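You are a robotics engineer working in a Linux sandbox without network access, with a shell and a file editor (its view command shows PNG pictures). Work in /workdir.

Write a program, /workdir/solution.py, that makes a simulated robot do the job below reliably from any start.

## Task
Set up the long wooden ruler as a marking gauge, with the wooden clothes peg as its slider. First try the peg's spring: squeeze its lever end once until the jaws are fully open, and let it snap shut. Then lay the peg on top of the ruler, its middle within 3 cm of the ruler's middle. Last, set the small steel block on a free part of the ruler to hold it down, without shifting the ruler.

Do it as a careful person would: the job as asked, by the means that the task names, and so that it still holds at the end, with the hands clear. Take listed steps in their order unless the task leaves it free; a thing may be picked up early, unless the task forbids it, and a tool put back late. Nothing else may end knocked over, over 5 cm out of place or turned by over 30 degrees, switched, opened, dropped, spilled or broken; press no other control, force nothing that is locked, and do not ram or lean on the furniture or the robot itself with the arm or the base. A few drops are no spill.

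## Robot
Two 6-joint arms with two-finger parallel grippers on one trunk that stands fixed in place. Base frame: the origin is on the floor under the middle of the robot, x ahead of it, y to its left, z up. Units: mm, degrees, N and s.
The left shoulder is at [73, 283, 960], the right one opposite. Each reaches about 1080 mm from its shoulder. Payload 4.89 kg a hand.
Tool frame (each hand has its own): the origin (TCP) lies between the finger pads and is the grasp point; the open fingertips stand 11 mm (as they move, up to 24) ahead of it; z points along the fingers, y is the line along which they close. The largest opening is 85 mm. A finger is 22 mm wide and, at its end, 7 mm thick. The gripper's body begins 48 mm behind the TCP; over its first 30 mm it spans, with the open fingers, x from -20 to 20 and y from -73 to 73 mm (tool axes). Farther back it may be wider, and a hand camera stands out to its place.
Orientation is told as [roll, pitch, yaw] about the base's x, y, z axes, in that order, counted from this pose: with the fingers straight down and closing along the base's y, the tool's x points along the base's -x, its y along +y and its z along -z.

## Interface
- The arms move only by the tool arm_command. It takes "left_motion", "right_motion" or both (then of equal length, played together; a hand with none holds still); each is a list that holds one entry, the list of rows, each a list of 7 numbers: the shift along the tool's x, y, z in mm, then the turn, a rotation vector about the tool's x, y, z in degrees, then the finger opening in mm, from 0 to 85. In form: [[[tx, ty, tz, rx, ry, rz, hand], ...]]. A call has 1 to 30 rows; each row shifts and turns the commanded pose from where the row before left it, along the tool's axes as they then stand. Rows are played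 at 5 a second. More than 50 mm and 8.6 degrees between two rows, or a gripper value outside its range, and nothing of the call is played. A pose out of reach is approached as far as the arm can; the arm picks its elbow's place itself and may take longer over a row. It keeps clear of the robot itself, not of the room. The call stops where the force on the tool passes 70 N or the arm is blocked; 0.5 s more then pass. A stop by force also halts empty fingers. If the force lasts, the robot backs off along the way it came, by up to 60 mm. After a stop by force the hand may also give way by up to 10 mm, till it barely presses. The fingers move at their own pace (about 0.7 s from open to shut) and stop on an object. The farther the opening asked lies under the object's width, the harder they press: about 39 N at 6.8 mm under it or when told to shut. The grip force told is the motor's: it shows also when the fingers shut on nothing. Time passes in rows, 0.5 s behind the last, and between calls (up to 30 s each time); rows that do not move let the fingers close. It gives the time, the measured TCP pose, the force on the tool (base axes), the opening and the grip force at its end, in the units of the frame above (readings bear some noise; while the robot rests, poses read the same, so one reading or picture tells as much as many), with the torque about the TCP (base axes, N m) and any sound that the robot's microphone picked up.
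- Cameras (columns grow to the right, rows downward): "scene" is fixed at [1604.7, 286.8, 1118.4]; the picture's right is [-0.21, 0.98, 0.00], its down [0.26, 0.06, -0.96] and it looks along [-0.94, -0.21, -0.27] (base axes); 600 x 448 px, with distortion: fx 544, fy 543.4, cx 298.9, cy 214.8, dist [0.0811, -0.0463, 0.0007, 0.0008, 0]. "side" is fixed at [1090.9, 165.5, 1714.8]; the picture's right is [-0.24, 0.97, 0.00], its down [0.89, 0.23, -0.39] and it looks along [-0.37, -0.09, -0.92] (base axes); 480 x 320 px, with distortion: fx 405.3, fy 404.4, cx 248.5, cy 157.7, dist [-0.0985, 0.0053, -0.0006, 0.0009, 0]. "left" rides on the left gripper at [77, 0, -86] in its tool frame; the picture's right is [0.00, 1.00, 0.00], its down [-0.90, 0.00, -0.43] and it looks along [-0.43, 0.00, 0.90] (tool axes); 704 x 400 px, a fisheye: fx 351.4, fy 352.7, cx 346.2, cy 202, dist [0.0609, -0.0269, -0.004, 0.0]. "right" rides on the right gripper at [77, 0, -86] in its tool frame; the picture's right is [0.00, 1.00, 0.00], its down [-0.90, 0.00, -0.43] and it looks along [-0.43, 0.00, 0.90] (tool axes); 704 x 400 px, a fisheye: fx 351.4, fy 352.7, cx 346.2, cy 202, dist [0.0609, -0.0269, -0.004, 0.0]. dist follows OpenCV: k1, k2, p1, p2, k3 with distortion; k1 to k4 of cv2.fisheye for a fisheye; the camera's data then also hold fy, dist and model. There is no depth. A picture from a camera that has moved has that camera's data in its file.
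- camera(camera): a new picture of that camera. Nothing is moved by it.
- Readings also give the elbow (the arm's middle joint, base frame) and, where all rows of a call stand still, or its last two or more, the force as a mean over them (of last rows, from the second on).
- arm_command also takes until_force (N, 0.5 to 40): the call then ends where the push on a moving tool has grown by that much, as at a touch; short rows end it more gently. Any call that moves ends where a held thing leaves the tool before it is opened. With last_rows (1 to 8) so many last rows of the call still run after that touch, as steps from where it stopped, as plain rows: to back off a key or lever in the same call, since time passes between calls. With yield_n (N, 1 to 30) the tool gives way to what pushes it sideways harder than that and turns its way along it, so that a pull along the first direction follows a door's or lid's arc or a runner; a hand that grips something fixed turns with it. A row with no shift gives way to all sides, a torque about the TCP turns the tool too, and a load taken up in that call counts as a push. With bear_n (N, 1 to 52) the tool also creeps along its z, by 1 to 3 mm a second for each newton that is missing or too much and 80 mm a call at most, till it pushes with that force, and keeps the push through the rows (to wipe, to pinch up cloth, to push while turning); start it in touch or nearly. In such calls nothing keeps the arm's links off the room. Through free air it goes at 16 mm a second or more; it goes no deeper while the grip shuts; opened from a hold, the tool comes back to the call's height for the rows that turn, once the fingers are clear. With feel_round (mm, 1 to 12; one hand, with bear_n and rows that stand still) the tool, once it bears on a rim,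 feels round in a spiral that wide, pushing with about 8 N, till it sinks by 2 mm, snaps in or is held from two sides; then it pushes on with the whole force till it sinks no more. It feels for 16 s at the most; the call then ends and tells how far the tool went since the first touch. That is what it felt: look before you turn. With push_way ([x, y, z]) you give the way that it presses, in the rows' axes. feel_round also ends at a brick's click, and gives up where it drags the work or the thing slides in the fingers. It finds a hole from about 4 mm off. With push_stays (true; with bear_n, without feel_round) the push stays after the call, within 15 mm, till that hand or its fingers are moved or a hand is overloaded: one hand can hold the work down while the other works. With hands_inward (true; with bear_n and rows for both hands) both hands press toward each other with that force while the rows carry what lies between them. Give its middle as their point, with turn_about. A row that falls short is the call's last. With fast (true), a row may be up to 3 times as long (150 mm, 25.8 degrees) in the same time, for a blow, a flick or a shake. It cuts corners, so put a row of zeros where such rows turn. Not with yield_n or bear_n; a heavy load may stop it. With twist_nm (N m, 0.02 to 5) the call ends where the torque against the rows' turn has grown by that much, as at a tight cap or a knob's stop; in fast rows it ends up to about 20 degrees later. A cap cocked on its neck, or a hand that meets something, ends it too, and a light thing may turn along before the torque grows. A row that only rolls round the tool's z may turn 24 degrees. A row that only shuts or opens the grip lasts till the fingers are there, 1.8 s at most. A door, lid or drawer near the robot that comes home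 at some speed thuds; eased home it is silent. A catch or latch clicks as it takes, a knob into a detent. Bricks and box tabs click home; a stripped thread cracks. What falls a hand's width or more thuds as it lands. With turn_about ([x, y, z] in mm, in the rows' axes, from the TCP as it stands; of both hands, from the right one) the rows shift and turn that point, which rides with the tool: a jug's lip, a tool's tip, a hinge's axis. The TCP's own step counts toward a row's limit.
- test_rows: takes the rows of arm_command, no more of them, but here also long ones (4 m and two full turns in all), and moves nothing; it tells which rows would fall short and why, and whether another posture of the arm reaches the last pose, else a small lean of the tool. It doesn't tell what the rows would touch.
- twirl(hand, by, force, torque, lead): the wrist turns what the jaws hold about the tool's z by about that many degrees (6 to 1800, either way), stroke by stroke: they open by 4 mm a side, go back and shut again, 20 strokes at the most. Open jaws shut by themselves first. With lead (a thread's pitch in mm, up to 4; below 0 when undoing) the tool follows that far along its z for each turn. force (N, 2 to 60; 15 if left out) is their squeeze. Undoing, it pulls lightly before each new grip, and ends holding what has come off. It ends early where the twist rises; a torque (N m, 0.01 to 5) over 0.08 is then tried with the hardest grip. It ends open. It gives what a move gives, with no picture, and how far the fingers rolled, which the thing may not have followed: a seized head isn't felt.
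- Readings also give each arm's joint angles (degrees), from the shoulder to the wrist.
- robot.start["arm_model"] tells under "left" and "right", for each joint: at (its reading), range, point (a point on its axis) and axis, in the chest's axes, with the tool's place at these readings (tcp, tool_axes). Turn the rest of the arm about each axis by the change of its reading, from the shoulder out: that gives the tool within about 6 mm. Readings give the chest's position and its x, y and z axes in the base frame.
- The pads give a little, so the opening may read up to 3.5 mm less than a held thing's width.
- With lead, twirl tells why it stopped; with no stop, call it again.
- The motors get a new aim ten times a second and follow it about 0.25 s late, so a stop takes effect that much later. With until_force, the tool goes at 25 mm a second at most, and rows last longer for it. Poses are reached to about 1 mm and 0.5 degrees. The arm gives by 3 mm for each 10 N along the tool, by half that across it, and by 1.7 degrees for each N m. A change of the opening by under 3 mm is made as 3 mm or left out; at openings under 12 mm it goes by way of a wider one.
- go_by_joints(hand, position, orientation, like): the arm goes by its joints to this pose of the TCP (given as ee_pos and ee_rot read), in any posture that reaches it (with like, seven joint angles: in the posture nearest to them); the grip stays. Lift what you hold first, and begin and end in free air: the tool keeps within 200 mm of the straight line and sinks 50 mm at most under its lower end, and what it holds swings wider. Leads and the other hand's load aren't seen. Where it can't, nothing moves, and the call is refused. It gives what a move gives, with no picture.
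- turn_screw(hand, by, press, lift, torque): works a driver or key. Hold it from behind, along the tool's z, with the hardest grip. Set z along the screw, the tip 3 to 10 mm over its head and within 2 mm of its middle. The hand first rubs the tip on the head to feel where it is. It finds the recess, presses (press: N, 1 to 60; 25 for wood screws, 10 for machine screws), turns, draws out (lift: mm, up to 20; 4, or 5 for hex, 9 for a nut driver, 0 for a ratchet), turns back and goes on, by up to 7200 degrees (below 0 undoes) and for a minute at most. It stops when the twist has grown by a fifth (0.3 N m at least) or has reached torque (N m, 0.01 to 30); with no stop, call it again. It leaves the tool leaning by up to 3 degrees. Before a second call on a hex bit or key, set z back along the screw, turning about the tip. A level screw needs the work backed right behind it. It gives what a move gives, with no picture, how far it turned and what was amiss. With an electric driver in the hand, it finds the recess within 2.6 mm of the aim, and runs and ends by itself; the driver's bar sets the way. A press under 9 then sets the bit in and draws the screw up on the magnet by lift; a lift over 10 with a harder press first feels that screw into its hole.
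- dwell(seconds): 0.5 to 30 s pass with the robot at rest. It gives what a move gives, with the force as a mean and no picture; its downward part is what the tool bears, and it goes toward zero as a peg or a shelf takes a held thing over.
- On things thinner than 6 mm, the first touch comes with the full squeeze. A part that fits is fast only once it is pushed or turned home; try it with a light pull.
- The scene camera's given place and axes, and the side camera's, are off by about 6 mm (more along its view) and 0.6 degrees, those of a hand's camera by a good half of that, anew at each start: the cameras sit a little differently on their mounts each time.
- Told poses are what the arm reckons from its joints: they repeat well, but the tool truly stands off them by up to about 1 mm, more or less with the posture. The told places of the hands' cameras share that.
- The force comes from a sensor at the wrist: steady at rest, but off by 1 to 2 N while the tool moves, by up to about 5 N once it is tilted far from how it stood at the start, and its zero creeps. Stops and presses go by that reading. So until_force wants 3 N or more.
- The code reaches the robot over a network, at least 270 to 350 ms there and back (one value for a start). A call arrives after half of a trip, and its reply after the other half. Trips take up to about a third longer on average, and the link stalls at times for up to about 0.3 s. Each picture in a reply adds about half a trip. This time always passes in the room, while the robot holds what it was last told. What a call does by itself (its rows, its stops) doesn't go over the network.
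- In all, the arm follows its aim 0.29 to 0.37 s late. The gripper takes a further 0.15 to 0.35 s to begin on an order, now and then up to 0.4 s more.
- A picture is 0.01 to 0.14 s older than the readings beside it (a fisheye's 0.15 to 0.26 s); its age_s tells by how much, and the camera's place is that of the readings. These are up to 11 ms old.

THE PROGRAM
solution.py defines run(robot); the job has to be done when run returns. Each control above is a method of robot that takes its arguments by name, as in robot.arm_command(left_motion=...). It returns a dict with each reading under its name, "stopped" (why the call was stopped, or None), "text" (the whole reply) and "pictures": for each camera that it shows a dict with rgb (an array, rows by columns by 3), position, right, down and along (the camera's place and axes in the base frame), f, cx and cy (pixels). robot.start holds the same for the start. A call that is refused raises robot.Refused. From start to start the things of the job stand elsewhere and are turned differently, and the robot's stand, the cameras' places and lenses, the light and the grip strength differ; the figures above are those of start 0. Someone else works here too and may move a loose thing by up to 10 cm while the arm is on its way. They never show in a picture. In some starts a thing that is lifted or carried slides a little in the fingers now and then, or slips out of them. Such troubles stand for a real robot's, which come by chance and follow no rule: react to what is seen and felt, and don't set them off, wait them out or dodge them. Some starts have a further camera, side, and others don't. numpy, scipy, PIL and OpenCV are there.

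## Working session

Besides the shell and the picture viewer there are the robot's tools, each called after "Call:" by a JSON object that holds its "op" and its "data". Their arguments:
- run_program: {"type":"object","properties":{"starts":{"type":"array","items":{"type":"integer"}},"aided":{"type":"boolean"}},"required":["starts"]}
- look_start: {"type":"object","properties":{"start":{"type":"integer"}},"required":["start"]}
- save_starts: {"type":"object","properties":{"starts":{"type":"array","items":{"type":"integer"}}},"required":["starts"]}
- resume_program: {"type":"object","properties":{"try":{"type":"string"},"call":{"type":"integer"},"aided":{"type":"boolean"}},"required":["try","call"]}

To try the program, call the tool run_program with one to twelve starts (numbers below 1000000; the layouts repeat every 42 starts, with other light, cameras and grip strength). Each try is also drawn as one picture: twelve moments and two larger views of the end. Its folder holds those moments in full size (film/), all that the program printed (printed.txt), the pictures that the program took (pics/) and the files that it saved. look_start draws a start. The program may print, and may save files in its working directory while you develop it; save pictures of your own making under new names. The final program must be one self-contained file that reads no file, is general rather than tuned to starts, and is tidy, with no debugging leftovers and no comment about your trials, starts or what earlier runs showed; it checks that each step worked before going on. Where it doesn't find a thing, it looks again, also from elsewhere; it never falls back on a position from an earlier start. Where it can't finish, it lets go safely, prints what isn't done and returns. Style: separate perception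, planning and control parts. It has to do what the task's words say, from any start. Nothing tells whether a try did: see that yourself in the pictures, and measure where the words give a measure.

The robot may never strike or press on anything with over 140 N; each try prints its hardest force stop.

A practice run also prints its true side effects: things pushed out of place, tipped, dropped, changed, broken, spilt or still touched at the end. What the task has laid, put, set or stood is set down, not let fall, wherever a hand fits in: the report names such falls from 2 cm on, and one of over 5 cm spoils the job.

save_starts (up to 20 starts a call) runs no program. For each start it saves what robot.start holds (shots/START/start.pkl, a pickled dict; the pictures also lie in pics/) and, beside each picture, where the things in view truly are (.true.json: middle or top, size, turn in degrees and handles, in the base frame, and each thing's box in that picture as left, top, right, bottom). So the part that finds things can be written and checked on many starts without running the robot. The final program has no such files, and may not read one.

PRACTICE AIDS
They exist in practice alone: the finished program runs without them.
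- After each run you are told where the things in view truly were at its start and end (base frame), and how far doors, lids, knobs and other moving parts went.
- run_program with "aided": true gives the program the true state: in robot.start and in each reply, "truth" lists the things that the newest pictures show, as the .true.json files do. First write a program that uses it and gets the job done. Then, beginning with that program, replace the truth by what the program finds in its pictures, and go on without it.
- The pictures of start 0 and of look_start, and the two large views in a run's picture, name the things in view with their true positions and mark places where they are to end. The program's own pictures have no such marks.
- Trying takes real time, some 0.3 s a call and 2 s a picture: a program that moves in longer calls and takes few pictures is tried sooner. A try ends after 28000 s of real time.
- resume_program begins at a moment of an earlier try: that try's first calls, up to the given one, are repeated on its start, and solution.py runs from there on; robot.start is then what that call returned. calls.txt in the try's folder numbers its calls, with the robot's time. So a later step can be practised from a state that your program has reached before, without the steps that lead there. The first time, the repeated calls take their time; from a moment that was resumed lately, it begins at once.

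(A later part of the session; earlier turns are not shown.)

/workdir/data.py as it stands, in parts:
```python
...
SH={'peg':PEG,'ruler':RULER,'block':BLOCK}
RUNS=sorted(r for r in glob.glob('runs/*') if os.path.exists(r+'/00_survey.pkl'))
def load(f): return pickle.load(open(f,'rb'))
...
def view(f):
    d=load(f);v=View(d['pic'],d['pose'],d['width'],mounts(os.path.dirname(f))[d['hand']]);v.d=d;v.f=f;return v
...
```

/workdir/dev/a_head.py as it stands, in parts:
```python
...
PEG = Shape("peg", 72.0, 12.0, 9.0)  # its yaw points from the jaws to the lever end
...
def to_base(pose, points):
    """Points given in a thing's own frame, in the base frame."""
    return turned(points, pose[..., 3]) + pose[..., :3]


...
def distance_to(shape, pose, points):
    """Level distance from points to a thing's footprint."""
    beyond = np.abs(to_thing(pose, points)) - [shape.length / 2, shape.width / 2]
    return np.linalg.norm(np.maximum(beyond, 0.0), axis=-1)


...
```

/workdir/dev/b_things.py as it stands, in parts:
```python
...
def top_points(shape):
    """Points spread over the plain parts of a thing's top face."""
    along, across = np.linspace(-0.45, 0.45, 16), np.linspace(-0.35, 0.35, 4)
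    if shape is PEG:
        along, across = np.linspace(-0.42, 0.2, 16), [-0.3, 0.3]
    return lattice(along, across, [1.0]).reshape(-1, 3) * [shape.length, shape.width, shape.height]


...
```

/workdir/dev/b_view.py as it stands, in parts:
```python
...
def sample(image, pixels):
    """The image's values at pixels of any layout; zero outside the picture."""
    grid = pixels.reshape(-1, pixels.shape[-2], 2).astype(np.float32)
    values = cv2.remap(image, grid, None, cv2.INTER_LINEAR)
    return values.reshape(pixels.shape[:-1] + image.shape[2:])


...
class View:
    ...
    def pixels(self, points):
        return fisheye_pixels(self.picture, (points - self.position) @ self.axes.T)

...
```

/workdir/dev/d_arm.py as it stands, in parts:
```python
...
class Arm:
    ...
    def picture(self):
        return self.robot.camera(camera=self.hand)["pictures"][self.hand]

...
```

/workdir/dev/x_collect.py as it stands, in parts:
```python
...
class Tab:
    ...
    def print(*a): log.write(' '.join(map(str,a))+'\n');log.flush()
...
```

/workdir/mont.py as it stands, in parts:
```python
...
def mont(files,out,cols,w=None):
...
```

```bash
cd /workdir && cat dev/b_things.py dev/c_plan.py
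```

```text
def peg_half(side, gape=0.0):
    """The outline of one half of the peg, swung about the spring by half the jaws' gape."""
    outline = [(-36, 0), (-36, 2.7), (-31, 5.6), (36, 6.0), (36, 3.3), (3, 0.8)]
    return turned([(x, side * y, PEG.height) for x, y in outline], -side * gape / 2)


@lru_cache
def top_outline(shape):
    """Strokes along the edges of a thing's top face."""
    if shape is PEG:
        return strokes([peg_half(-1), peg_half(1)], spacing=1.5)
    corners = [(x * shape.length / 2, y * shape.width / 2, shape.height)
               for x, y in ((1, -1), (1, 1), (-1, 1), (-1, -1), (1, -1))]
    return np.concatenate([strokes([corners[0:2], corners[2:4]], shape.width / 20),
                           strokes([corners[1:3], corners[3:5]], shape.length / 40)])


@lru_cache
def top_points(shape):
    """Points spread over the plain parts of a thing's top face."""
    along, across = np.linspace(-0.45, 0.45, 16), np.linspace(-0.35, 0.35, 4)
    if shape is PEG:
        along, across = np.linspace(-0.42, 0.2, 16), [-0.3, 0.3]
    return lattice(along, across, [1.0]).reshape(-1, 3) * [shape.length, shape.width, shape.height]


def edge_match(view, outline):
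    """For strokes in the base frame: how well each lies on an edge, and whether it is in view."""
    ends = view.pixels(outline)
    middles = ends.mean(-2)
    wanted = doubled_direction(ends[..., 1, :] - ends[..., 0, :])
    return (sample(view.edges, middles) * wanted).sum(-1), sample(view.clear, middles)


def ramp(value, none, full):
    return np.clip((value - none) / (full - none), 0.0, 1.0)


def colour_match(shape, tones):
    """1 where the tones could be the thing's: steel is grey, bare wood yellowish."""
    brightness, redness, yellowness = np.moveaxis(tones, -1, 0)
    if shape is BLOCK:
        return ramp(np.hypot(redness, yellowness), 0.24, 0.13)
    warm = np.maximum(ramp(yellowness, 0.04, 0.12), 0.7 * ramp(brightness, 5.45, 5.55))
    return warm * ramp(yellowness, 0.75, 0.55)


def likeness(view, shape, poses):
    """From 0 to 1, how much the picture looks as if the thing lay at each pose."""
    match, seen = edge_match(view, to_base(poses[..., None, None, :], top_outline(shape)))
    face = view.pixels(to_base(poses[..., None, :], top_points(shape)))
    wrong = (1 - colour_match(shape, sample(view.tones, face))) * sample(view.clear, face)
    enough = 0.8 * seen.shape[-1]
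    return (match * seen).sum(-1) / np.maximum(seen.sum(-1), enough) - wrong.mean(-1)


def refine(view, shape, pose):
    """The best fitting pose close to a given one, and its likeness."""
    unit = np.array([[1, 0, 0, 0], [0, 1, 0, 0], [0, 0, 0, np.degrees(2 / shape.length)]])
    shift, score = climb(lambda x: likeness(view, shape, pose + x @ unit), np.zeros(3), [0.7] * 3)
    return pose + shift @ unit, score


def search(view, shape, level, low, high, grain):
    """Likely poses of a thing lying at that level between two corners, the best first."""
    reach = int(np.hypot(shape.length, shape.width) / 2 / grain) + 2
    xs, ys = (np.arange(a - reach * grain, b + (reach + 1) * grain, grain) for a, b in zip(low, high))
    pixels = view.pixels(lattice(xs, ys, [level + shape.height])[:, :, 0])
    tones = sample(view.tones, pixels)
    seen = cv2.erode(sample(view.clear, pixels), np.ones((7, 7)))[..., None]
    from_above = np.dstack([edge_field(tones, 0.7, 0.025), colour_match(shape, tones) - 1]) * seen

    yaws = np.arange(0.0, 360.0 if shape is PEG else 180.0, np.degrees(3 * grain / shape.length))
    best, best_yaw = np.full((2, len(xs) - 2 * reach, len(ys) - 2 * reach), -1.0)
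    for yaw in yaws:
        outline, face = (turned(p(shape), yaw)[..., :2] / grain for p in (top_outline, top_points))
        cells = [tuple((np.rint(p).astype(int) + reach).T) for p in (outline.mean(1), face)]
        stencil = np.zeros((2 * reach + 1, 2 * reach + 1, 3), np.float32)
        directions = doubled_direction((outline[:, 1] - outline[:, 0])[:, ::-1])
        np.add.at(stencil[..., :2], cells[0], directions / len(outline))
        np.add.at(stencil[..., 2], cells[1], 1 / len(face))
        score = cv2.matchTemplate(from_above, stencil, cv2.TM_CCORR)
        best_yaw[score > best] = yaw
        best = np.maximum(best, score)

    peaks = np.argwhere(best == ndimage.maximum_filter(best, int(shape.width / grain)))
    peaks = peaks[np.argsort(-best[tuple(peaks.T)])[:5]]
    found = [refine(view, shape, np.array([xs[i + reach], ys[j + reach], level, best_yaw[i, j]]))
             for i, j in peaks]
    return sorted(found, key=lambda fit: -fit[1])

# ======================================================================================
# Planning
# ======================================================================================

class Reach:
    """Which tool poses one arm can take, worked out from its joint model."""

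    STRETCH_SPARE = 7.0
    ROLL_SPARE = 4.0

    def __init__(self, model, chest_position, chest_axes):
        point = np.array(model["point"]) @ chest_axes + chest_position
        tcp = np.array(model["tcp"]) @ chest_axes + chest_position
        _, hinge, _, _, _, swivel, roll = np.array(model["axis"]) @ chest_axes
        wrist = point[5] + swivel * ((point[6] - point[5]) @ swivel)
        links = np.diff(point[[1, 3, 4]], axis=0)
        self.shoulder = point[0]
        self.tool_length = abs((tcp - wrist) @ roll)
        self.wrist_length = np.linalg.norm(wrist - point[5])
        self.side_step = (wrist - self.shoulder) @ hinge
        self.arm_length = np.linalg.norm(np.cross(links, hinge), axis=1).sum()
        self.roll_limit = model["range"][6][1]

    def posture(self, poses):
        """For each tool pose: the distance from shoulder to wrist, and the wrist's roll."""
        axes = tool_axes(poses[:, 3:])
        wrist = poses[:, :3] - self.tool_length * axes[:, :, 2] - self.shoulder
        radius = np.maximum(np.hypot(wrist[:, 0], wrist[:, 1]), abs(self.side_step))
        swing = np.arctan2(wrist[:, 1], wrist[:, 0]) - np.arcsin(self.side_step / radius)
        hinge = turned([0.0, 1.0, 0.0], np.degrees(swing))
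        swivel = np.cross(axes[:, :, 2], hinge)
        swivel /= np.linalg.norm(swivel, axis=1, keepdims=True)
        arm = wrist - self.wrist_length * swivel - self.side_step * hinge
        roll = np.arctan2((swivel * axes[:, :, 1]).sum(1), -(swivel * axes[:, :, 0]).sum(1))
        return np.linalg.norm(arm, axis=1), np.degrees(roll)

    def allows(self, poses, caution=1.0):
        stretch, roll = self.posture(np.atleast_2d(poses))
        return ((stretch < self.arm_length - caution * self.STRETCH_SPARE)
                & (np.abs(roll) < self.roll_limit - caution * self.ROLL_SPARE))

    def drawn_in(self, poses):
        """The poses, each moved toward the shoulder as far as it takes to be reached."""
        poses = np.array(poses, float, ndmin=2)
        limit = self.arm_length - self.STRETCH_SPARE / 2
        for _ in range(8):
            excess = np.maximum(self.posture(poses)[0] - limit, 0.0)
            outward = poses[:, :2] - self.shoulder[:2]
            poses[:, :2] -= outward * (excess / np.linalg.norm(outward, axis=1))[:, None]
        return poses

    def change(self, start, end):
        """From one tool pose to another, turning the way round that the wrist allows."""
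        short = np.append(end[:5] - start[:5], wrap(end[5] - start[5]))
        roll = self.posture(start + np.linspace(0, 1, 20)[:, None] * short)[1]
        if np.abs(np.diff(roll)).max() > 180.0:
            short[5] -= np.copysign(360.0, short[5])
        return short

    def allows_line(self, start, end):
        line = start + np.linspace(0, 1, 20)[:, None] * self.change(start, end)
        return self.allows(line, caution=0.0).all()


@dataclass(frozen=True)
class Grip:
    """How the tool stands to a thing that lies on a level surface."""

    shape: Shape
    turn: float         # the tool's yaw less the thing's: 0 or 180 takes the sides, else the ends
    lean: float         # pitch about the closing line, to reach farther
    skew: float = 0.0   # roll, to reach farther still
    along: float = 0.0  # from the thing's middle, along its length

    @property
    def by_ends(self):
        return self.turn % 180 != 0

    @property
    def span(self):
        return self.shape.length if self.by_ends else self.shape.width

    @property
    def opening(self):
        return min(self.span + 18.0, FULL_OPENING)

    @property
    def cost(self):
        """Upright grips on the sides are the surest, and a low camera sees least."""
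        ends = self.shape.length / self.shape.width if self.by_ends else 0.0
        low_camera = max(-self.lean - 15.0, 0.0)
        return (abs(self.lean) * (1 + abs(self.lean) / 12) + 2 * low_camera
                + 12 * abs(self.skew) + 5 * ends)

    def tool_poses(self, thing_poses):
        """The tool poses that take this grip, the fingertips just clear of the surface."""
        thing_poses = np.asarray(thing_poses, float)
        axes = tool_axes([self.skew, self.lean, self.turn])
        corners = [[x * FINGER_WIDTH / 2, y * (w / 2 + FINGER_THICKNESS), fingertip_reach(w)]
                   for x in (-1, 1) for y in (-1, 1) for w in (self.span - 2.0, self.opening)]
        clearance = 2.0 if self.shape.height < 12.0 or self.skew else 3.0
        low_corner = -FINGER_WIDTH / 2 * np.clip(self.lean / 40.0, -0.7, 0.7)
        pinch = axes @ [low_corner, 0.0, fingertip_reach(self.span) - self.shape.height / 3]
        tcp = [self.along - pinch[0], -pinch[1], clearance - (corners @ axes[2]).min()]
        angles = np.broadcast_arrays(self.skew, self.lean, thing_poses[..., 3] + self.turn)
        return np.concatenate([to_base(thing_poses, tcp), np.stack(angles, axis=-1)], axis=-1)

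    def has_room(self, thing_poses, neighbours):
        """Whether the open fingers miss the neighbours, a dict of poses by shape."""
        thing_poses = np.atleast_2d(thing_poses)
        fingers = [[x, side * (self.opening / 2 + y), 0.0] for x in (-11, 0, 11)
                   for y in (0, FINGER_THICKNESS + 2) for side in (-1, 1)]
        fingers = to_base(thing_poses[:, None], turned(fingers, self.turn) + [self.along, 0, 0])
        room = np.ones(len(thing_poses), bool)
        for shape, pose in neighbours.items():
            below = pose[2] + shape.height < thing_poses[:, 2] + 1.0
            room &= below | (distance_to(shape, pose, fingers).min(axis=1) > 2.0)
        return room


def carrying_grips(shape):
    """All grips to carry a thing by; the peg's sides are taken ahead of its spring."""
    skews = (0, -5, 5, -10, 10, -15, 15) if shape is BLOCK else (0,)
    return [Grip(shape, turn, lean, skew, -5.0 if shape is PEG and turn % 180 == 0 else 0.0)
            for turn in (0, 90, 180, 270) for lean in range(-42, 49, 3) for skew in skews
            if skew == 0 or abs(lean) > 20]


def lever_grips(leverage):
    """Grips whose pads begin that far behind the peg's spring, the camera over its jaws."""
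    return [Grip(PEG, 0, lean, along=leverage + FINGER_WIDTH / 2) for lean in (0, -3, 3)]


@dataclass
class Carry:
    """One hand takes a thing from where it lies to a goal."""

    hand: str
    grip: Grip
    goal: np.ndarray
    onto_ruler: bool


class Planner:
    """Chooses hands, grips and, where one hand cannot do it all, a stop on the table."""

    CARRY_COST = 70.0
    BLOCK_GAP = 28.0

    def __init__(self, reaches, poses):
        self.reaches = reaches
        self.poses = poses

    def can_take(self, hand, grip, thing_poses, caution=1.0):
        neighbours = {shape: pose for shape, pose in self.poses.items() if shape is not grip.shape}
        return (self.reaches[hand].allows(grip.tool_poses(thing_poses), caution)
                & grip.has_room(thing_poses, neighbours))

    def squeeze(self, leverage):
        """The hand and grip that can squeeze the peg where it lies, or None."""
        peg = self.poses[PEG]
        hands = sorted(self.reaches,
                       key=lambda hand: np.linalg.norm(self.reaches[hand].shoulder - peg[:3]))
        return next(((hand, grip) for grip in lever_grips(leverage) for hand in hands
                     if self.can_take(hand, grip, peg)[0]), None)

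    def seats(self, shape, table):
        """Poses on the ruler where the thing may end, with a cost for each."""
        ruler = self.poses[RULER]
        places = [0.0]
        if shape is BLOCK:
            peg = to_thing(ruler, self.poses[PEG])[0]
            apart = (PEG.length + BLOCK.length) / 2 + self.BLOCK_GAP
            places = [peg - apart, peg + apart]
        seats, costs = [], []
        for place in places:
            point = to_base(ruler, [place, 0.0, RULER.height])
            overhang = max(60.0 - table.depth(point), 0.0) if shape is BLOCK else 0.0
            for turn in range(0, 360, 30):
                seats.append([*point, ruler[3] + turn])
                costs.append(4 * overhang + (120.0 if turn % 180 else 0.0))
        return np.array(seats), np.array(costs)

    def carry(self, shape, table, leverage=None):
        """The next carry on the thing's way to the ruler, or None if there is no way.

        With a leverage, the carry has to end on the table, where the peg can be squeezed.
        """
        seats, seat_costs = self.seats(shape, table)
        stops, stop_costs = self._stops(shape, table)
        stop_costs += self.CARRY_COST + self._onward_costs(shape, stops, seats, seat_costs)
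        if leverage:
            upright = lever_grips(leverage)[0]
            workable = [self.can_take(hand, upright, stops, caution=3.0) for hand in self.reaches]
            stop_costs[~np.any(workable, axis=0)] = np.inf
            seat_costs = seat_costs + np.inf
        goals = np.concatenate([seats, stops])
        goal_costs = np.concatenate([seat_costs, stop_costs])

        best, best_cost = None, np.inf
        for grip in sorted(carrying_grips(shape), key=lambda grip: grip.cost):
            for hand, reach in self.reaches.items():
                if (grip.cost + goal_costs.min() >= best_cost
                        or not self.can_take(hand, grip, self.poses[shape])[0]):
                    continue
                start, ends = grip.tool_poses(self.poses[shape]), grip.tool_poses(goals)
                roll, end_rolls = reach.posture(start[None])[1], reach.posture(ends)[1]
                costs = grip.cost + goal_costs + 0.03 * abs(roll) + 0.05 * abs(end_rolls - roll)
                costs[~self.can_take(hand, grip, goals)] = np.inf
                for index in np.argsort(costs)[:20]:
                    if costs[index] < best_cost and reach.allows_line(start, ends[index]):
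                        best = Carry(hand, grip, goals[index], index < len(seats))
                        best_cost = costs[index]
        return best

    def _stops(self, shape, table):
        """Free poses on the table, the roomier and nearer the way the cheaper."""
        spots, room = table.free_spots()
        for other, pose in self.poses.items():
            if other is not shape:
                room = np.minimum(room, distance_to(other, pose, spots))
        roomy = room > shape.length / 2 + 8.0
        spots, room = spots[roomy], room[roomy]
        way = sum(np.linalg.norm(spots - self.poses[end][:2], axis=1) for end in (shape, RULER))
        costs = 0.02 * way + 1.5 * np.maximum(80.0 - room, 0.0)
        yaws = range(0, 360, 20)
        stops = np.array([[*spot, table.height, yaw] for spot in spots for yaw in yaws])
        return stops.reshape(-1, 4), np.repeat(costs, len(yaws))

    def _onward_costs(self, shape, stops, seats, seat_costs):
        """For each stop, what the cheapest carry from there onto the ruler costs."""
        costs = np.full(len(stops), np.inf)
        for hand in self.reaches:
            for grip in sorted(carrying_grips(shape), key=lambda grip: grip.cost):
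                seated = self.can_take(hand, grip, seats)
                if grip.skew or not seated.any():
                    continue
                cost = grip.cost + seat_costs[seated].min()
                dearer = np.flatnonzero(costs > cost)
                if len(dearer):
                    costs[dearer[self.can_take(hand, grip, stops[dearer], caution=2.5)]] = cost
        return costs
```

```bash
cd /workdir && cat dev/d_arm.py dev/x_collect.py data.py t8.py t9.py mont.py
```

```text
# ======================================================================================
# Control
# ======================================================================================

def raised(pose, height):
    return pose + [0, 0, height, 0, 0, 0]


class Arm:
    """Moves one arm by tool poses in the base frame. Both arms share the newest readings."""

    ROWS_PER_CALL = 30
    TOUCH_FORCE = 4.0

    def __init__(self, robot, hand, readings):
        self.robot, self.hand, self.readings = robot, hand, readings
        self.reach = Reach(robot.start["arm_model"][hand],
                           np.array(readings["chest position"]), np.array(readings["chest axes"]))
        self.opening = FULL_OPENING

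    @property
    def pose(self):
        return np.array([*self.readings[self.hand + "_ee_pos"],
                         *self.readings[self.hand + "_ee_rot"]])

    @property
    def width(self):
        return self.readings[self.hand + "_gripper_width"]

    def picture(self):
        return self.robot.camera(camera=self.hand)["pictures"][self.hand]

    def set_fingers(self, opening):
        self.opening = opening
        self._send([[0.0] * 6 + [opening]] * 2)

    def move(self, goal, pace=1.0):
        """Goes there in a line, easing in and out. Tells why it was stopped, or None."""
        start = self.pose
        change = self.reach.change(start, goal)
        steps = max(np.linalg.norm(change[:3]) / 42.0, np.linalg.norm(change[3:]) / 7.0) / pace
        shares = (1 - np.cos(np.linspace(0, np.pi, int(steps * np.pi / 2) + 3)[1:])) / 2
        return self._follow(start + np.append(shares, 1.0)[:, None] * change)

    def move_exactly(self, goal, pace=1.0):
        stopped = self.move(goal, pace)
        miss = self.reach.change(self.pose, self.reach.drawn_in(goal)[0])
        if not stopped and np.abs(miss).max() > 0.7:
            stopped = self.move(goal, pace)
        return stopped

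    def feel_toward(self, goal, force=TOUCH_FORCE):
        """Creeps toward the goal till it touches. Tells why it was stopped, or None."""
        start = self.pose
        change = self.reach.change(start, goal)
        shares = np.linspace(0, 1, int(np.linalg.norm(change[:3]) / 2.0) + 2)[1:]
        return self._follow(start + shares[:, None] * change, until_force=force)

    def _follow(self, poses, **options):
        poses = np.vstack([self.pose, self.reach.drawn_in(poses)])
        axes = tool_axes(poses[:, 3:])
        rows = []
        for shift, before, after in zip(np.diff(poses[:, :3], axis=0), axes, axes[1:]):
            turn = Rotation.from_matrix(before.T @ after).as_rotvec(degrees=True)
            parts = int(max(np.linalg.norm(shift) / 49.0, np.linalg.norm(turn) / 8.5)) + 1
            for part in range(parts):
                now = before @ Rotation.from_rotvec(turn * part / parts, degrees=True).as_matrix()
                rows.append([*(shift @ now / parts), *(turn / parts), self.opening])
        for first in range(0, len(rows), self.ROWS_PER_CALL):
            stopped = self._send(rows[first:first + self.ROWS_PER_CALL], **options)
            if stopped:
                return stopped
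        return None

    def _send(self, rows, **options):
        motion = {self.hand + "_motion": [np.array(rows, float).tolist()]}
        self.readings.update(self.robot.arm_command(**motion, **options))
        return self.readings["stopped"]

import pickle
def true_poses(tr):
    T={t['name']:t for t in tr};P={}
    if 'clothes peg' in T:
        t=T['clothes peg'];y=t['yaw'];c=np.array(t['centre'][:2])+turned([0,3.],y);P[PEG]=np.array([*c,t['foot_top_z'][0],y+180])
    if 'ruler' in T: t=T['ruler'];P[RULER]=np.array([*t['centre'][:2],t['foot_top_z'][0],t['yaw']])
    if 'steel block' in T: t=T['steel block'];P[BLOCK]=np.array([*t['centre'][:2],t['foot_top_z'][0],t['yaw']+90])
    return P
class Tab:
    height=760.
    def __init__(s,e): s.e=e
    def depth(s,p): return p[0]-s.e
    def free_spots(s):
        g=np.array([[x,y] for x in np.arange(s.e,930,20) for y in range(-300,301,20)],float)
        return g,np.minimum(g[:,0]-s.e,940-g[:,0])
def run(robot):
    np.set_printoptions(suppress=True);log=open('log.txt','w')
    def print(*a): log.write(' '.join(map(str,a))+'\n');log.flush()
    rd=dict(robot.start);A={h:Arm(robot,h,rd) for h in('left','right')}
    P=true_poses(robot.start['truth']);tab=Tab(min(750,min(p[0] for p in P.values())-20));pl=Planner({h:a.reach for h,a in A.items()},P);N=[0]
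    def look(a,tag):
        r=robot.camera(camera=a.hand);new=true_poses(r['truth'])
        P.update(new)
        pickle.dump(dict(pic=r['pictures'][a.hand],pose=a.pose,width=a.width,hand=a.hand,truth={s.name:p.copy() for s,p in P.items()},raw=r['truth']),open(f'{N[0]:02d}_{tag}.pkl','wb'));N[0]+=1
        print(N[0]-1,tag,rd['time'],a.hand,a.pose.round(1),a.width,[(t['name'][-3:],t['centre'],t.get('yaw',t.get('now')),t.get('tilt')) for t in r['truth'] if t['name'].split()[-1] in tag or (tag=='squeezed' and 'lever' in t['name'])])
    def mv(a,g,pace=1.,ex=False):
        s=(a.move_exactly if ex else a.move)(np.array(g,float),pace)
        e=a.reach.change(a.pose,a.reach.drawn_in(g)[0])
        if s or abs(e).max()>2.5: print('   STOP/MISS',s,e.round(1))
        return s
    def park(a):
        g=np.array([560,np.sign(a.reach.shoulder[1])*480,1000,0,0,0.])
        if np.linalg.norm(a.pose[:3]-g[:3])>20: mv(a,g)
    for h,sg in(('left',1),('right',-1)):
        park(A['left' if h=='right' else 'right'])
        for y in(330,90):
            mv(A[h],[760,sg*y,1060,0,5,0]);look(A[h],'survey')
        mv(A[h],[920,sg*150,990,0,25,sg*140]);look(A[h],'far')
    def down(sh,h,g):
        a=A[h];park(A['left' if h=='right' else 'right']);a.opening=FULL_OPENING
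        p0=P[sh].copy();mv(a,raised(g.tool_poses(P[sh]),70));look(a,'hover_'+sh.name)
        if np.linalg.norm(P[sh][:2]-p0[:2])>5: print('   MOVED',p0,P[sh]);return False
        a.opening=g.opening;t=g.tool_poses(P[sh]);mv(a,raised(t,sh.height+6),ex=True);look(a,'low_'+sh.name)
        if np.linalg.norm(P[sh][:2]-p0[:2])>5: print('   MOVED low',p0,P[sh]);mv(a,raised(t,70));return False
        s=a.feel_toward(raised(t,-14));print('   touch',(a.pose-t)[:3].round(1),bool(s))
        mv(a,t,ex=True);return True
    def carry(sh,c):
        a=A[c.hand];g=c.grip;print('CARRY',c)
        if not down(sh,c.hand,g): return False
        a.set_fingers(max(g.span-12,0));print('   width',a.width,rd[a.hand+'_grip_force'])
        t=g.tool_poses(c.goal)
        s=mv(a,raised(a.pose,26),.5) or mv(a,raised(t,23),.6,True)
        look(a,('over_' if c.onto_ruler else 'stop_')+sh.name)
        if not s:
            s=mv(a,raised(t,8),.5)
        if not s:
            s2=a.feel_toward(raised(t,-6));print('   put',(a.pose-t)[:3].round(1),s2 and s2[28:70],a.width)
        a.set_fingers(g.opening);mv(a,raised(a.pose,25),.5);a.opening=FULL_OPENING;mv(a,raised(a.pose,50));look(a,'after_'+sh.name)
        return c.onto_ruler and not s
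    for i in range(6):
        q=pl.squeeze(27)
        if not q: carry(PEG,pl.carry(PEG,tab,27));continue
        if not down(PEG,*q): continue
        a=A[q[0]];a.set_fingers(0);look(a,'squeezed');print('   gf',rd[a.hand+'_grip_force']);a.set_fingers(30);look(a,'shut_peg');mv(a,raised(a.pose,70));break
    for sh in(PEG,BLOCK):
        for i in range(6):
            c=pl.carry(sh,tab)
            if c is None: print('NO PLAN');break
            if carry(sh,c): break
    for a in A.values(): park(a)
    mv(A['left'],[760,200,1060,0,5,0]);look(A['left'],'final')
import pickle,glob,os,sys
exec(open('dev/a_head.py').read()+open('dev/b_view.py').read()+(open('dev/b_things.py').read() if os.path.exists('dev/b_things.py') else ''))
from mont import mont
np.set_printoptions(suppress=True,linewidth=170)
SH={'peg':PEG,'ruler':RULER,'block':BLOCK}
RUNS=sorted(r for r in glob.glob('runs/*') if os.path.exists(r+'/00_survey.pkl'))
def load(f): return pickle.load(open(f,'rb'))
def mounts(r):
    c='cache/'+os.path.basename(r)+'.pkl'
    if not os.path.exists(c):
        D=[load(f) for f in sorted(glob.glob(r+'/*survey.pkl')+glob.glob(r+'/*far.pkl'))]
        pickle.dump({h:find_mount([View(d['pic'],d['pose'],85.) for d in D if d['hand']==h]) for h in('left','right')},open(c,'wb'))
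    return load(c)
def view(f):
    d=load(f);v=View(d['pic'],d['pose'],d['width'],mounts(os.path.dirname(f))[d['hand']]);v.d=d;v.f=f;return v
def crop(v,sh,p,half=60,n=200,marks=()):
    g=lattice(np.linspace(-half,half,n)+p[0],np.linspace(-half,half,n)+p[1],[p[2]+sh.height])[:,:,0]
    im=sample(v.picture['rgb'],v.pixels(g))[:,:,::-1].copy()
    for q in marks:
        for u in ((to_base(q,top_outline(sh)[::4,0])[:,:2]-p[:2]+half)*(n-1)/2/half).round().astype(int):
            if 0<=u.min() and u.max()<n: im[u[0],u[1]]=(255,0,0)
    return im
def label(im,t): cv2.putText(im,t,(2,12),0,.42,(0,0,0),3);cv2.putText(im,t,(2,12),0,.42,(0,255,0),1);return im
from data import *
import time,multiprocessing as mp
cv2.setNumThreads(1)
def job(r):
    out=[]
    for f in sorted(glob.glob(r+'/0[0-5]*survey.pkl')+glob.glob(r+'/*far.pkl')):
        v=view(f)
        for n,sh in SH.items():
            t=time.time();c=search(v,sh,760.,(600,-560),(1160,700),3. if n=='ruler' else 1.6);out.append((f,n,v.d['truth'][n],c,time.time()-t,edge_match(v,to_base(v.d['truth'][n],top_outline(sh)))[1].mean()))
    return out
if __name__=='__main__':
    with mp.Pool(2) as p: R=p.map(job,RUNS)
    pickle.dump(R,open('cache/R.pkl','wb'))
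    for r,o in zip(RUNS,R):
        s=r[14:].ljust(3)
        for n in SH:
            s+=' |';fp=0
            for f,m,p,c,t,vis in o:
                if m!=n: continue
                ok=[np.linalg.norm(q[:2]-p[:2])<8 and abs(wrap(q[3]-p[3],360 if n=='peg' else 180))<8 for q,_ in c]
                s+=' %2.0f'%(100*max([sc for (q,sc),k in zip(c,ok) if k],default=0)) if vis>.5 else '  .'
                fp=max([fp]+[sc for (q,sc) in c if np.linalg.norm(q[:2]-p[:2])>(15 if n!='ruler' else 100)])
            s+=' fp%2.0f'%(100*fp)
        print(s)
    print({n:np.mean([x[4] for o in R for x in o if x[1]==n]).round(2) for n in SH})
from data import *
R=load('cache/R.pkl');A=[];B=[];C=[]
for o in R:
  for f,m,p,c,t,vis in o:
    ok=[np.linalg.norm(q[:2]-p[:2])<8 and abs(wrap(q[3]-p[3],360 if m=='peg' else 180))<8 for q,_ in c]
    if vis>.5 and not any(ok):
        v=view(f);q,s=refine(v,SH[m],p)
        (A if m=='ruler' else B).append(label(crop(v,SH[m],p,200 if m=='ruler' else 60,marks=[c[0][0]]),f[14:-7]+' %.2f %.2f'%(s,c[0][1])))
    if m=='peg' and not ok[0] and len(C)<8: C.append(label(crop(view(f),PEG,c[0][0],marks=[c[0][0]]),'fp %.2f'%c[0][1]))
mont((A+B)[:24]+C,'v/a.png',8)
import sys,cv2,numpy as np
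def mont(files,out,cols,w=None):
    ims=[cv2.imread(f) if isinstance(f,str) else f for f in files]
    ims=[i for i in ims if i is not None]
    if w: ims=[cv2.resize(i,(w,int(i.shape[0]*w/i.shape[1])),interpolation=cv2.INTER_AREA if w<i.shape[1] else cv2.INTER_CUBIC) for i in ims]
    H=max(i.shape[0] for i in ims);W=max(i.shape[1] for i in ims)
    rows=(len(ims)+cols-1)//cols
    M=np.zeros((rows*H,cols*W,3),np.uint8)
    for k,i in enumerate(ims): M[k//cols*H:k//cols*H+i.shape[0],k%cols*W:k%cols*W+i.shape[1]]=i
    cv2.imwrite(out,M)
if __name__=='__main__':
    mont(sys.argv[4:],sys.argv[1],int(sys.argv[2]),int(sys.argv[3]))
```

```bash
cd /workdir && ls runs/008_start22 && export OMP_NUM_THREADS=1 && cat > t10.py <<'E'
from data import *
ims=[]
for r in ['runs/008_start22','runs/007_start9']:
    for f in sorted(glob.glob(r+'/0[0-5]*.pkl')):
        d=load(f);ims.append(d['pic']['rgb'][:,:,::-1].copy())
mont(ims,'v/a.png',3,560)
E
python3 t10.py; python3 -c "
import pickle
d=pickle.load(open('/workdir/shots/0/start.pkl','rb'));print(d.keys());print({k:(list(v.keys())) for k,v in d['pictures'].items()})"
```

```text
00_survey.pkl
01_survey.pkl
02_far.pkl
03_survey.pkl
04_survey.pkl
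05_far.pkl
06_hover_peg.pkl
07_low_peg.pkl
08_squeezed.pkl
09_shut_peg.pkl
10_hover_peg.pkl
11_low_peg.pkl
12_over_peg.pkl
13_after_peg.pkl
14_hover_block.pkl
15_low_block.pkl
16_over_block.pkl
17_after_block.pkl
18_final.pkl
calls.txt
film
film.png
log.txt
pics
printed.txt
solution.py
dict_keys(['stopped', 'text', 'time', 'left_ee_pos', 'left_ee_rot', 'left_contact_force', 'left_wrist_torque', 'left_gripper_width', 'left_grip_force', 'left_joint angles', 'left_elbow', 'right_ee_pos', 'right_ee_rot', 'right_contact_force', 'right_wrist_torque', 'right_gripper_width', 'right_grip_force', 'right_joint angles', 'right_elbow', 'chest position', 'chest axes', 'pictures', 'arm_model'])
{'scene': ['position', 'right', 'down', 'along', 'f', 'cx', 'cy', 'fy', 'dist', 'model', 'age_s', 'rgb'], 'right': ['position', 'right', 'down', 'along', 'f', 'cx', 'cy', 'fy', 'dist', 'model', 'age_s', 'rgb'], 'left': ['position', 'right', 'down', 'along', 'f', 'cx', 'cy', 'fy', 'dist', 'model', 'age_s', 'rgb'], 'side': ['position', 'right', 'down', 'along', 'f', 'cx', 'cy', 'fy', 'dist', 'model', 'age_s', 'rgb']}
```

View /workdir/v/a.png

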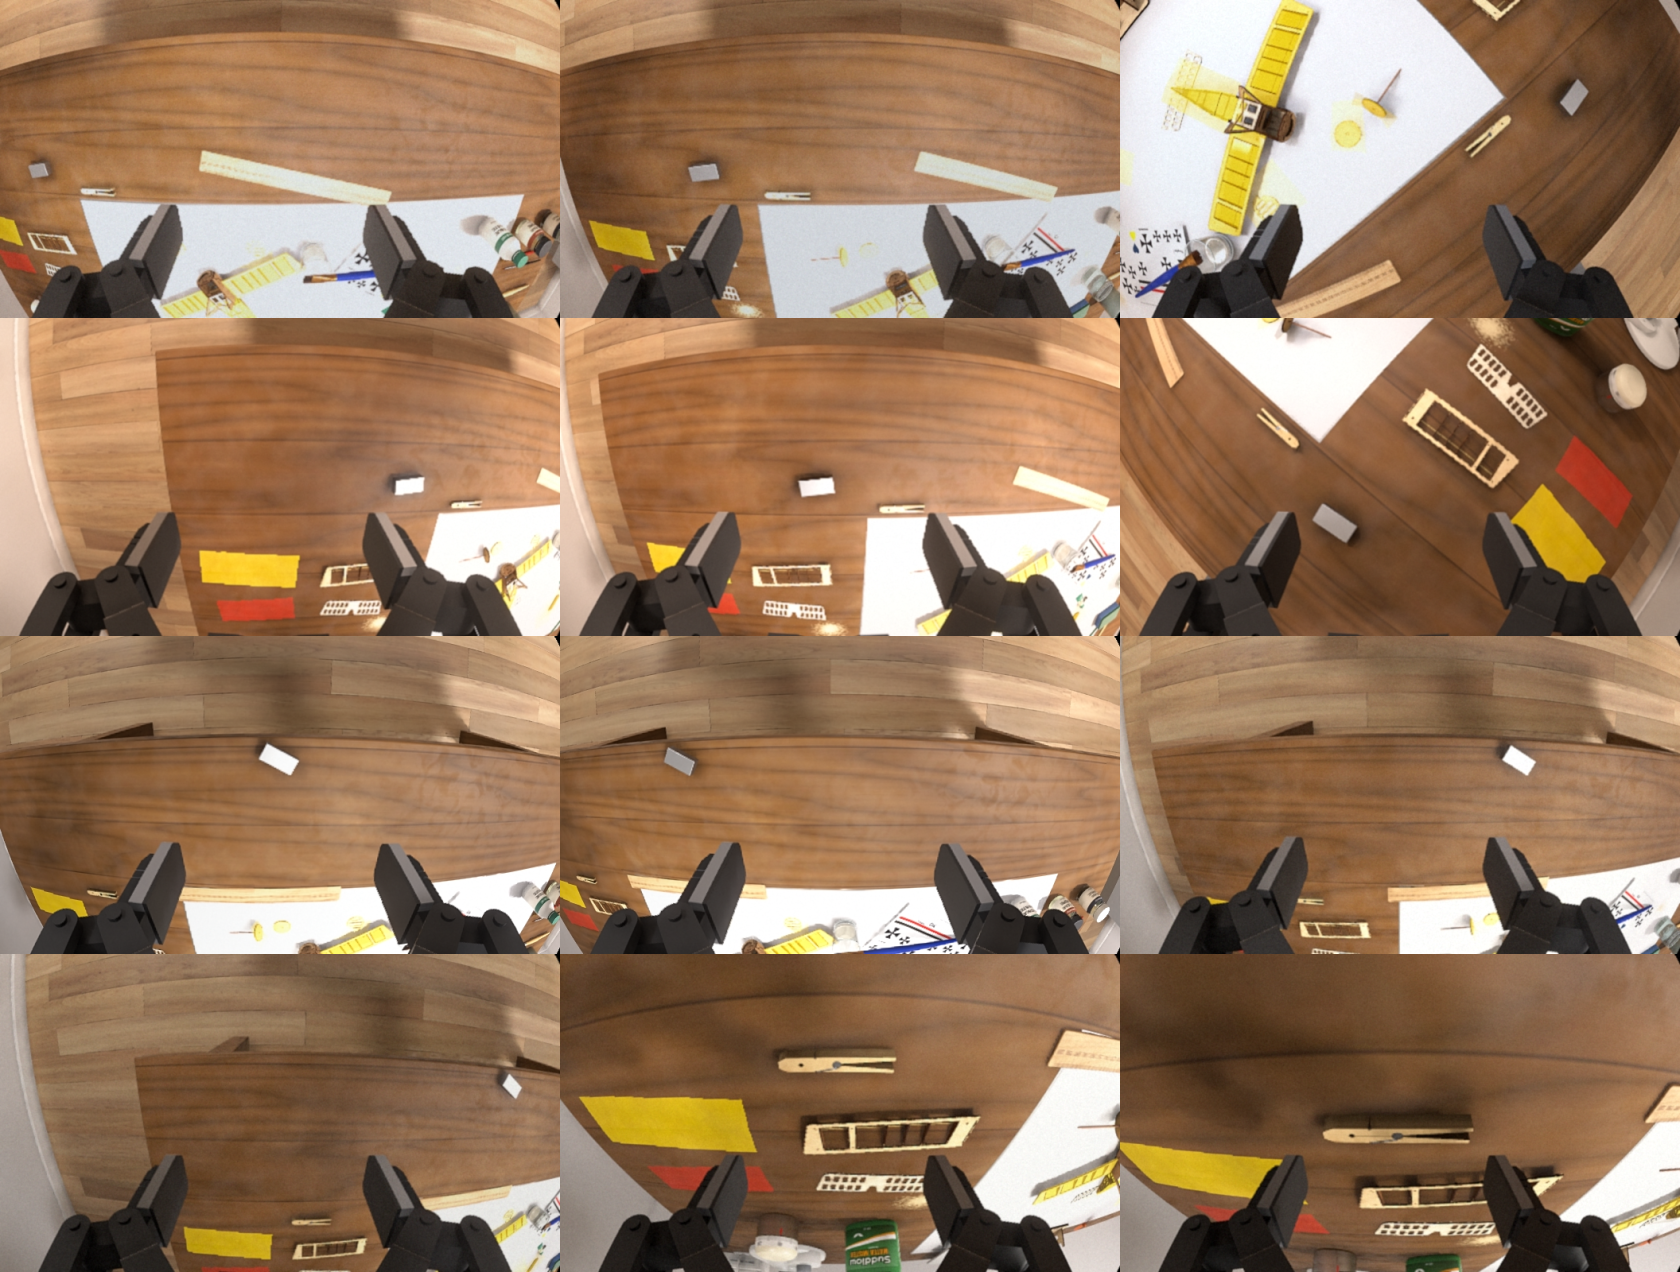

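```bash
cd /workdir && export OMP_NUM_THREADS=1 && cat > t11.py <<'E'
from data import *
S={k:[] for k in('peg','ruler','block','table','sheet')}
for r in RUNS:
  for f in sorted(glob.glob(r+'/[0-9]*.pkl')):
    v=view(f);t=v.tones[v.clear>0][::7]
    ref=np.median(t[t[:,0]<np.percentile(t[:,0],60)],axis=0)
    top=np.percentile(v.picture['rgb'].reshape(-1,3),99.5,axis=0)
    for n,sh in SH.items():
        p=v.d['truth'][n]
        if p[2]>765: continue
        u=v.pixels(to_base(p,top_points(sh)));c=sample(v.clear,u)>.99
        if c.mean()>.6: S[n].append([*(np.median(sample(v.tones,u)[c],0)-ref),np.linalg.norm(v.position-p[:3])])
    p=v.d['truth']['peg']
    for k in range(3):
        q=np.array([np.random.uniform(770,880),np.random.uniform(-400,400),760,90])
        u=v.pixels(to_base(q,top_points(PEG)));c=sample(v.clear,u)>.99
        if c.mean()>.6 and all(distance_to(SH[m],v.d['truth'][m],q)>60 for m in SH): S['table'].append([*(np.median(sample(v.tones,u)[c],0)-ref),np.linalg.norm(v.position-q[:3])])
im=np.full((700,1400,3),255,np.uint8)
for n,col in(('table',(0,0,0)),('ruler',(0,160,0)),('block',(255,0,0)),('peg',(0,0,255))):
    a=np.array(S[n]);print(n,len(a));print(np.percentile(a[:,:3],[1,5,50,95,99],axis=0).round(2).T)
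    for b,rr,y,d in a:
        cv2.circle(im,(int(500+rr*1000),int(500-b*350)),2 if d<250 else 3,col,-1 if d<250 else 1);cv2.circle(im,(int(1200+y*1000),int(500-b*350)),2,col,-1)
for x in(500,1200): cv2.line(im,(x,0),(x,700),(150,150,150))
cv2.line(im,(0,500),(1400,500),(150,150,150));cv2.imwrite('v/a.png',im)
E
python3 t11.py
```

```text
table 244
[[-0.46 -0.36  0.01  0.36  0.44]
 [-0.09 -0.07  0.01  0.06  0.08]
 [-0.15 -0.11  0.01  0.12  0.15]]
ruler 136
[[ 0.34  0.42  0.64  0.82  0.89]
 [-0.32 -0.29 -0.14 -0.07 -0.05]
 [-0.28 -0.2  -0.08  0.    0.02]]
block 183
[[ 0.23  0.31  0.77  1.09  1.27]
 [-0.37 -0.36 -0.3  -0.25 -0.24]
 [-0.41 -0.39 -0.35 -0.29 -0.27]]
peg 249
[[ 0.08  0.29  0.69  0.88  0.96]
 [-0.31 -0.29 -0.16 -0.1  -0.07]
 [-0.31 -0.22 -0.05  0.02  0.03]]
```

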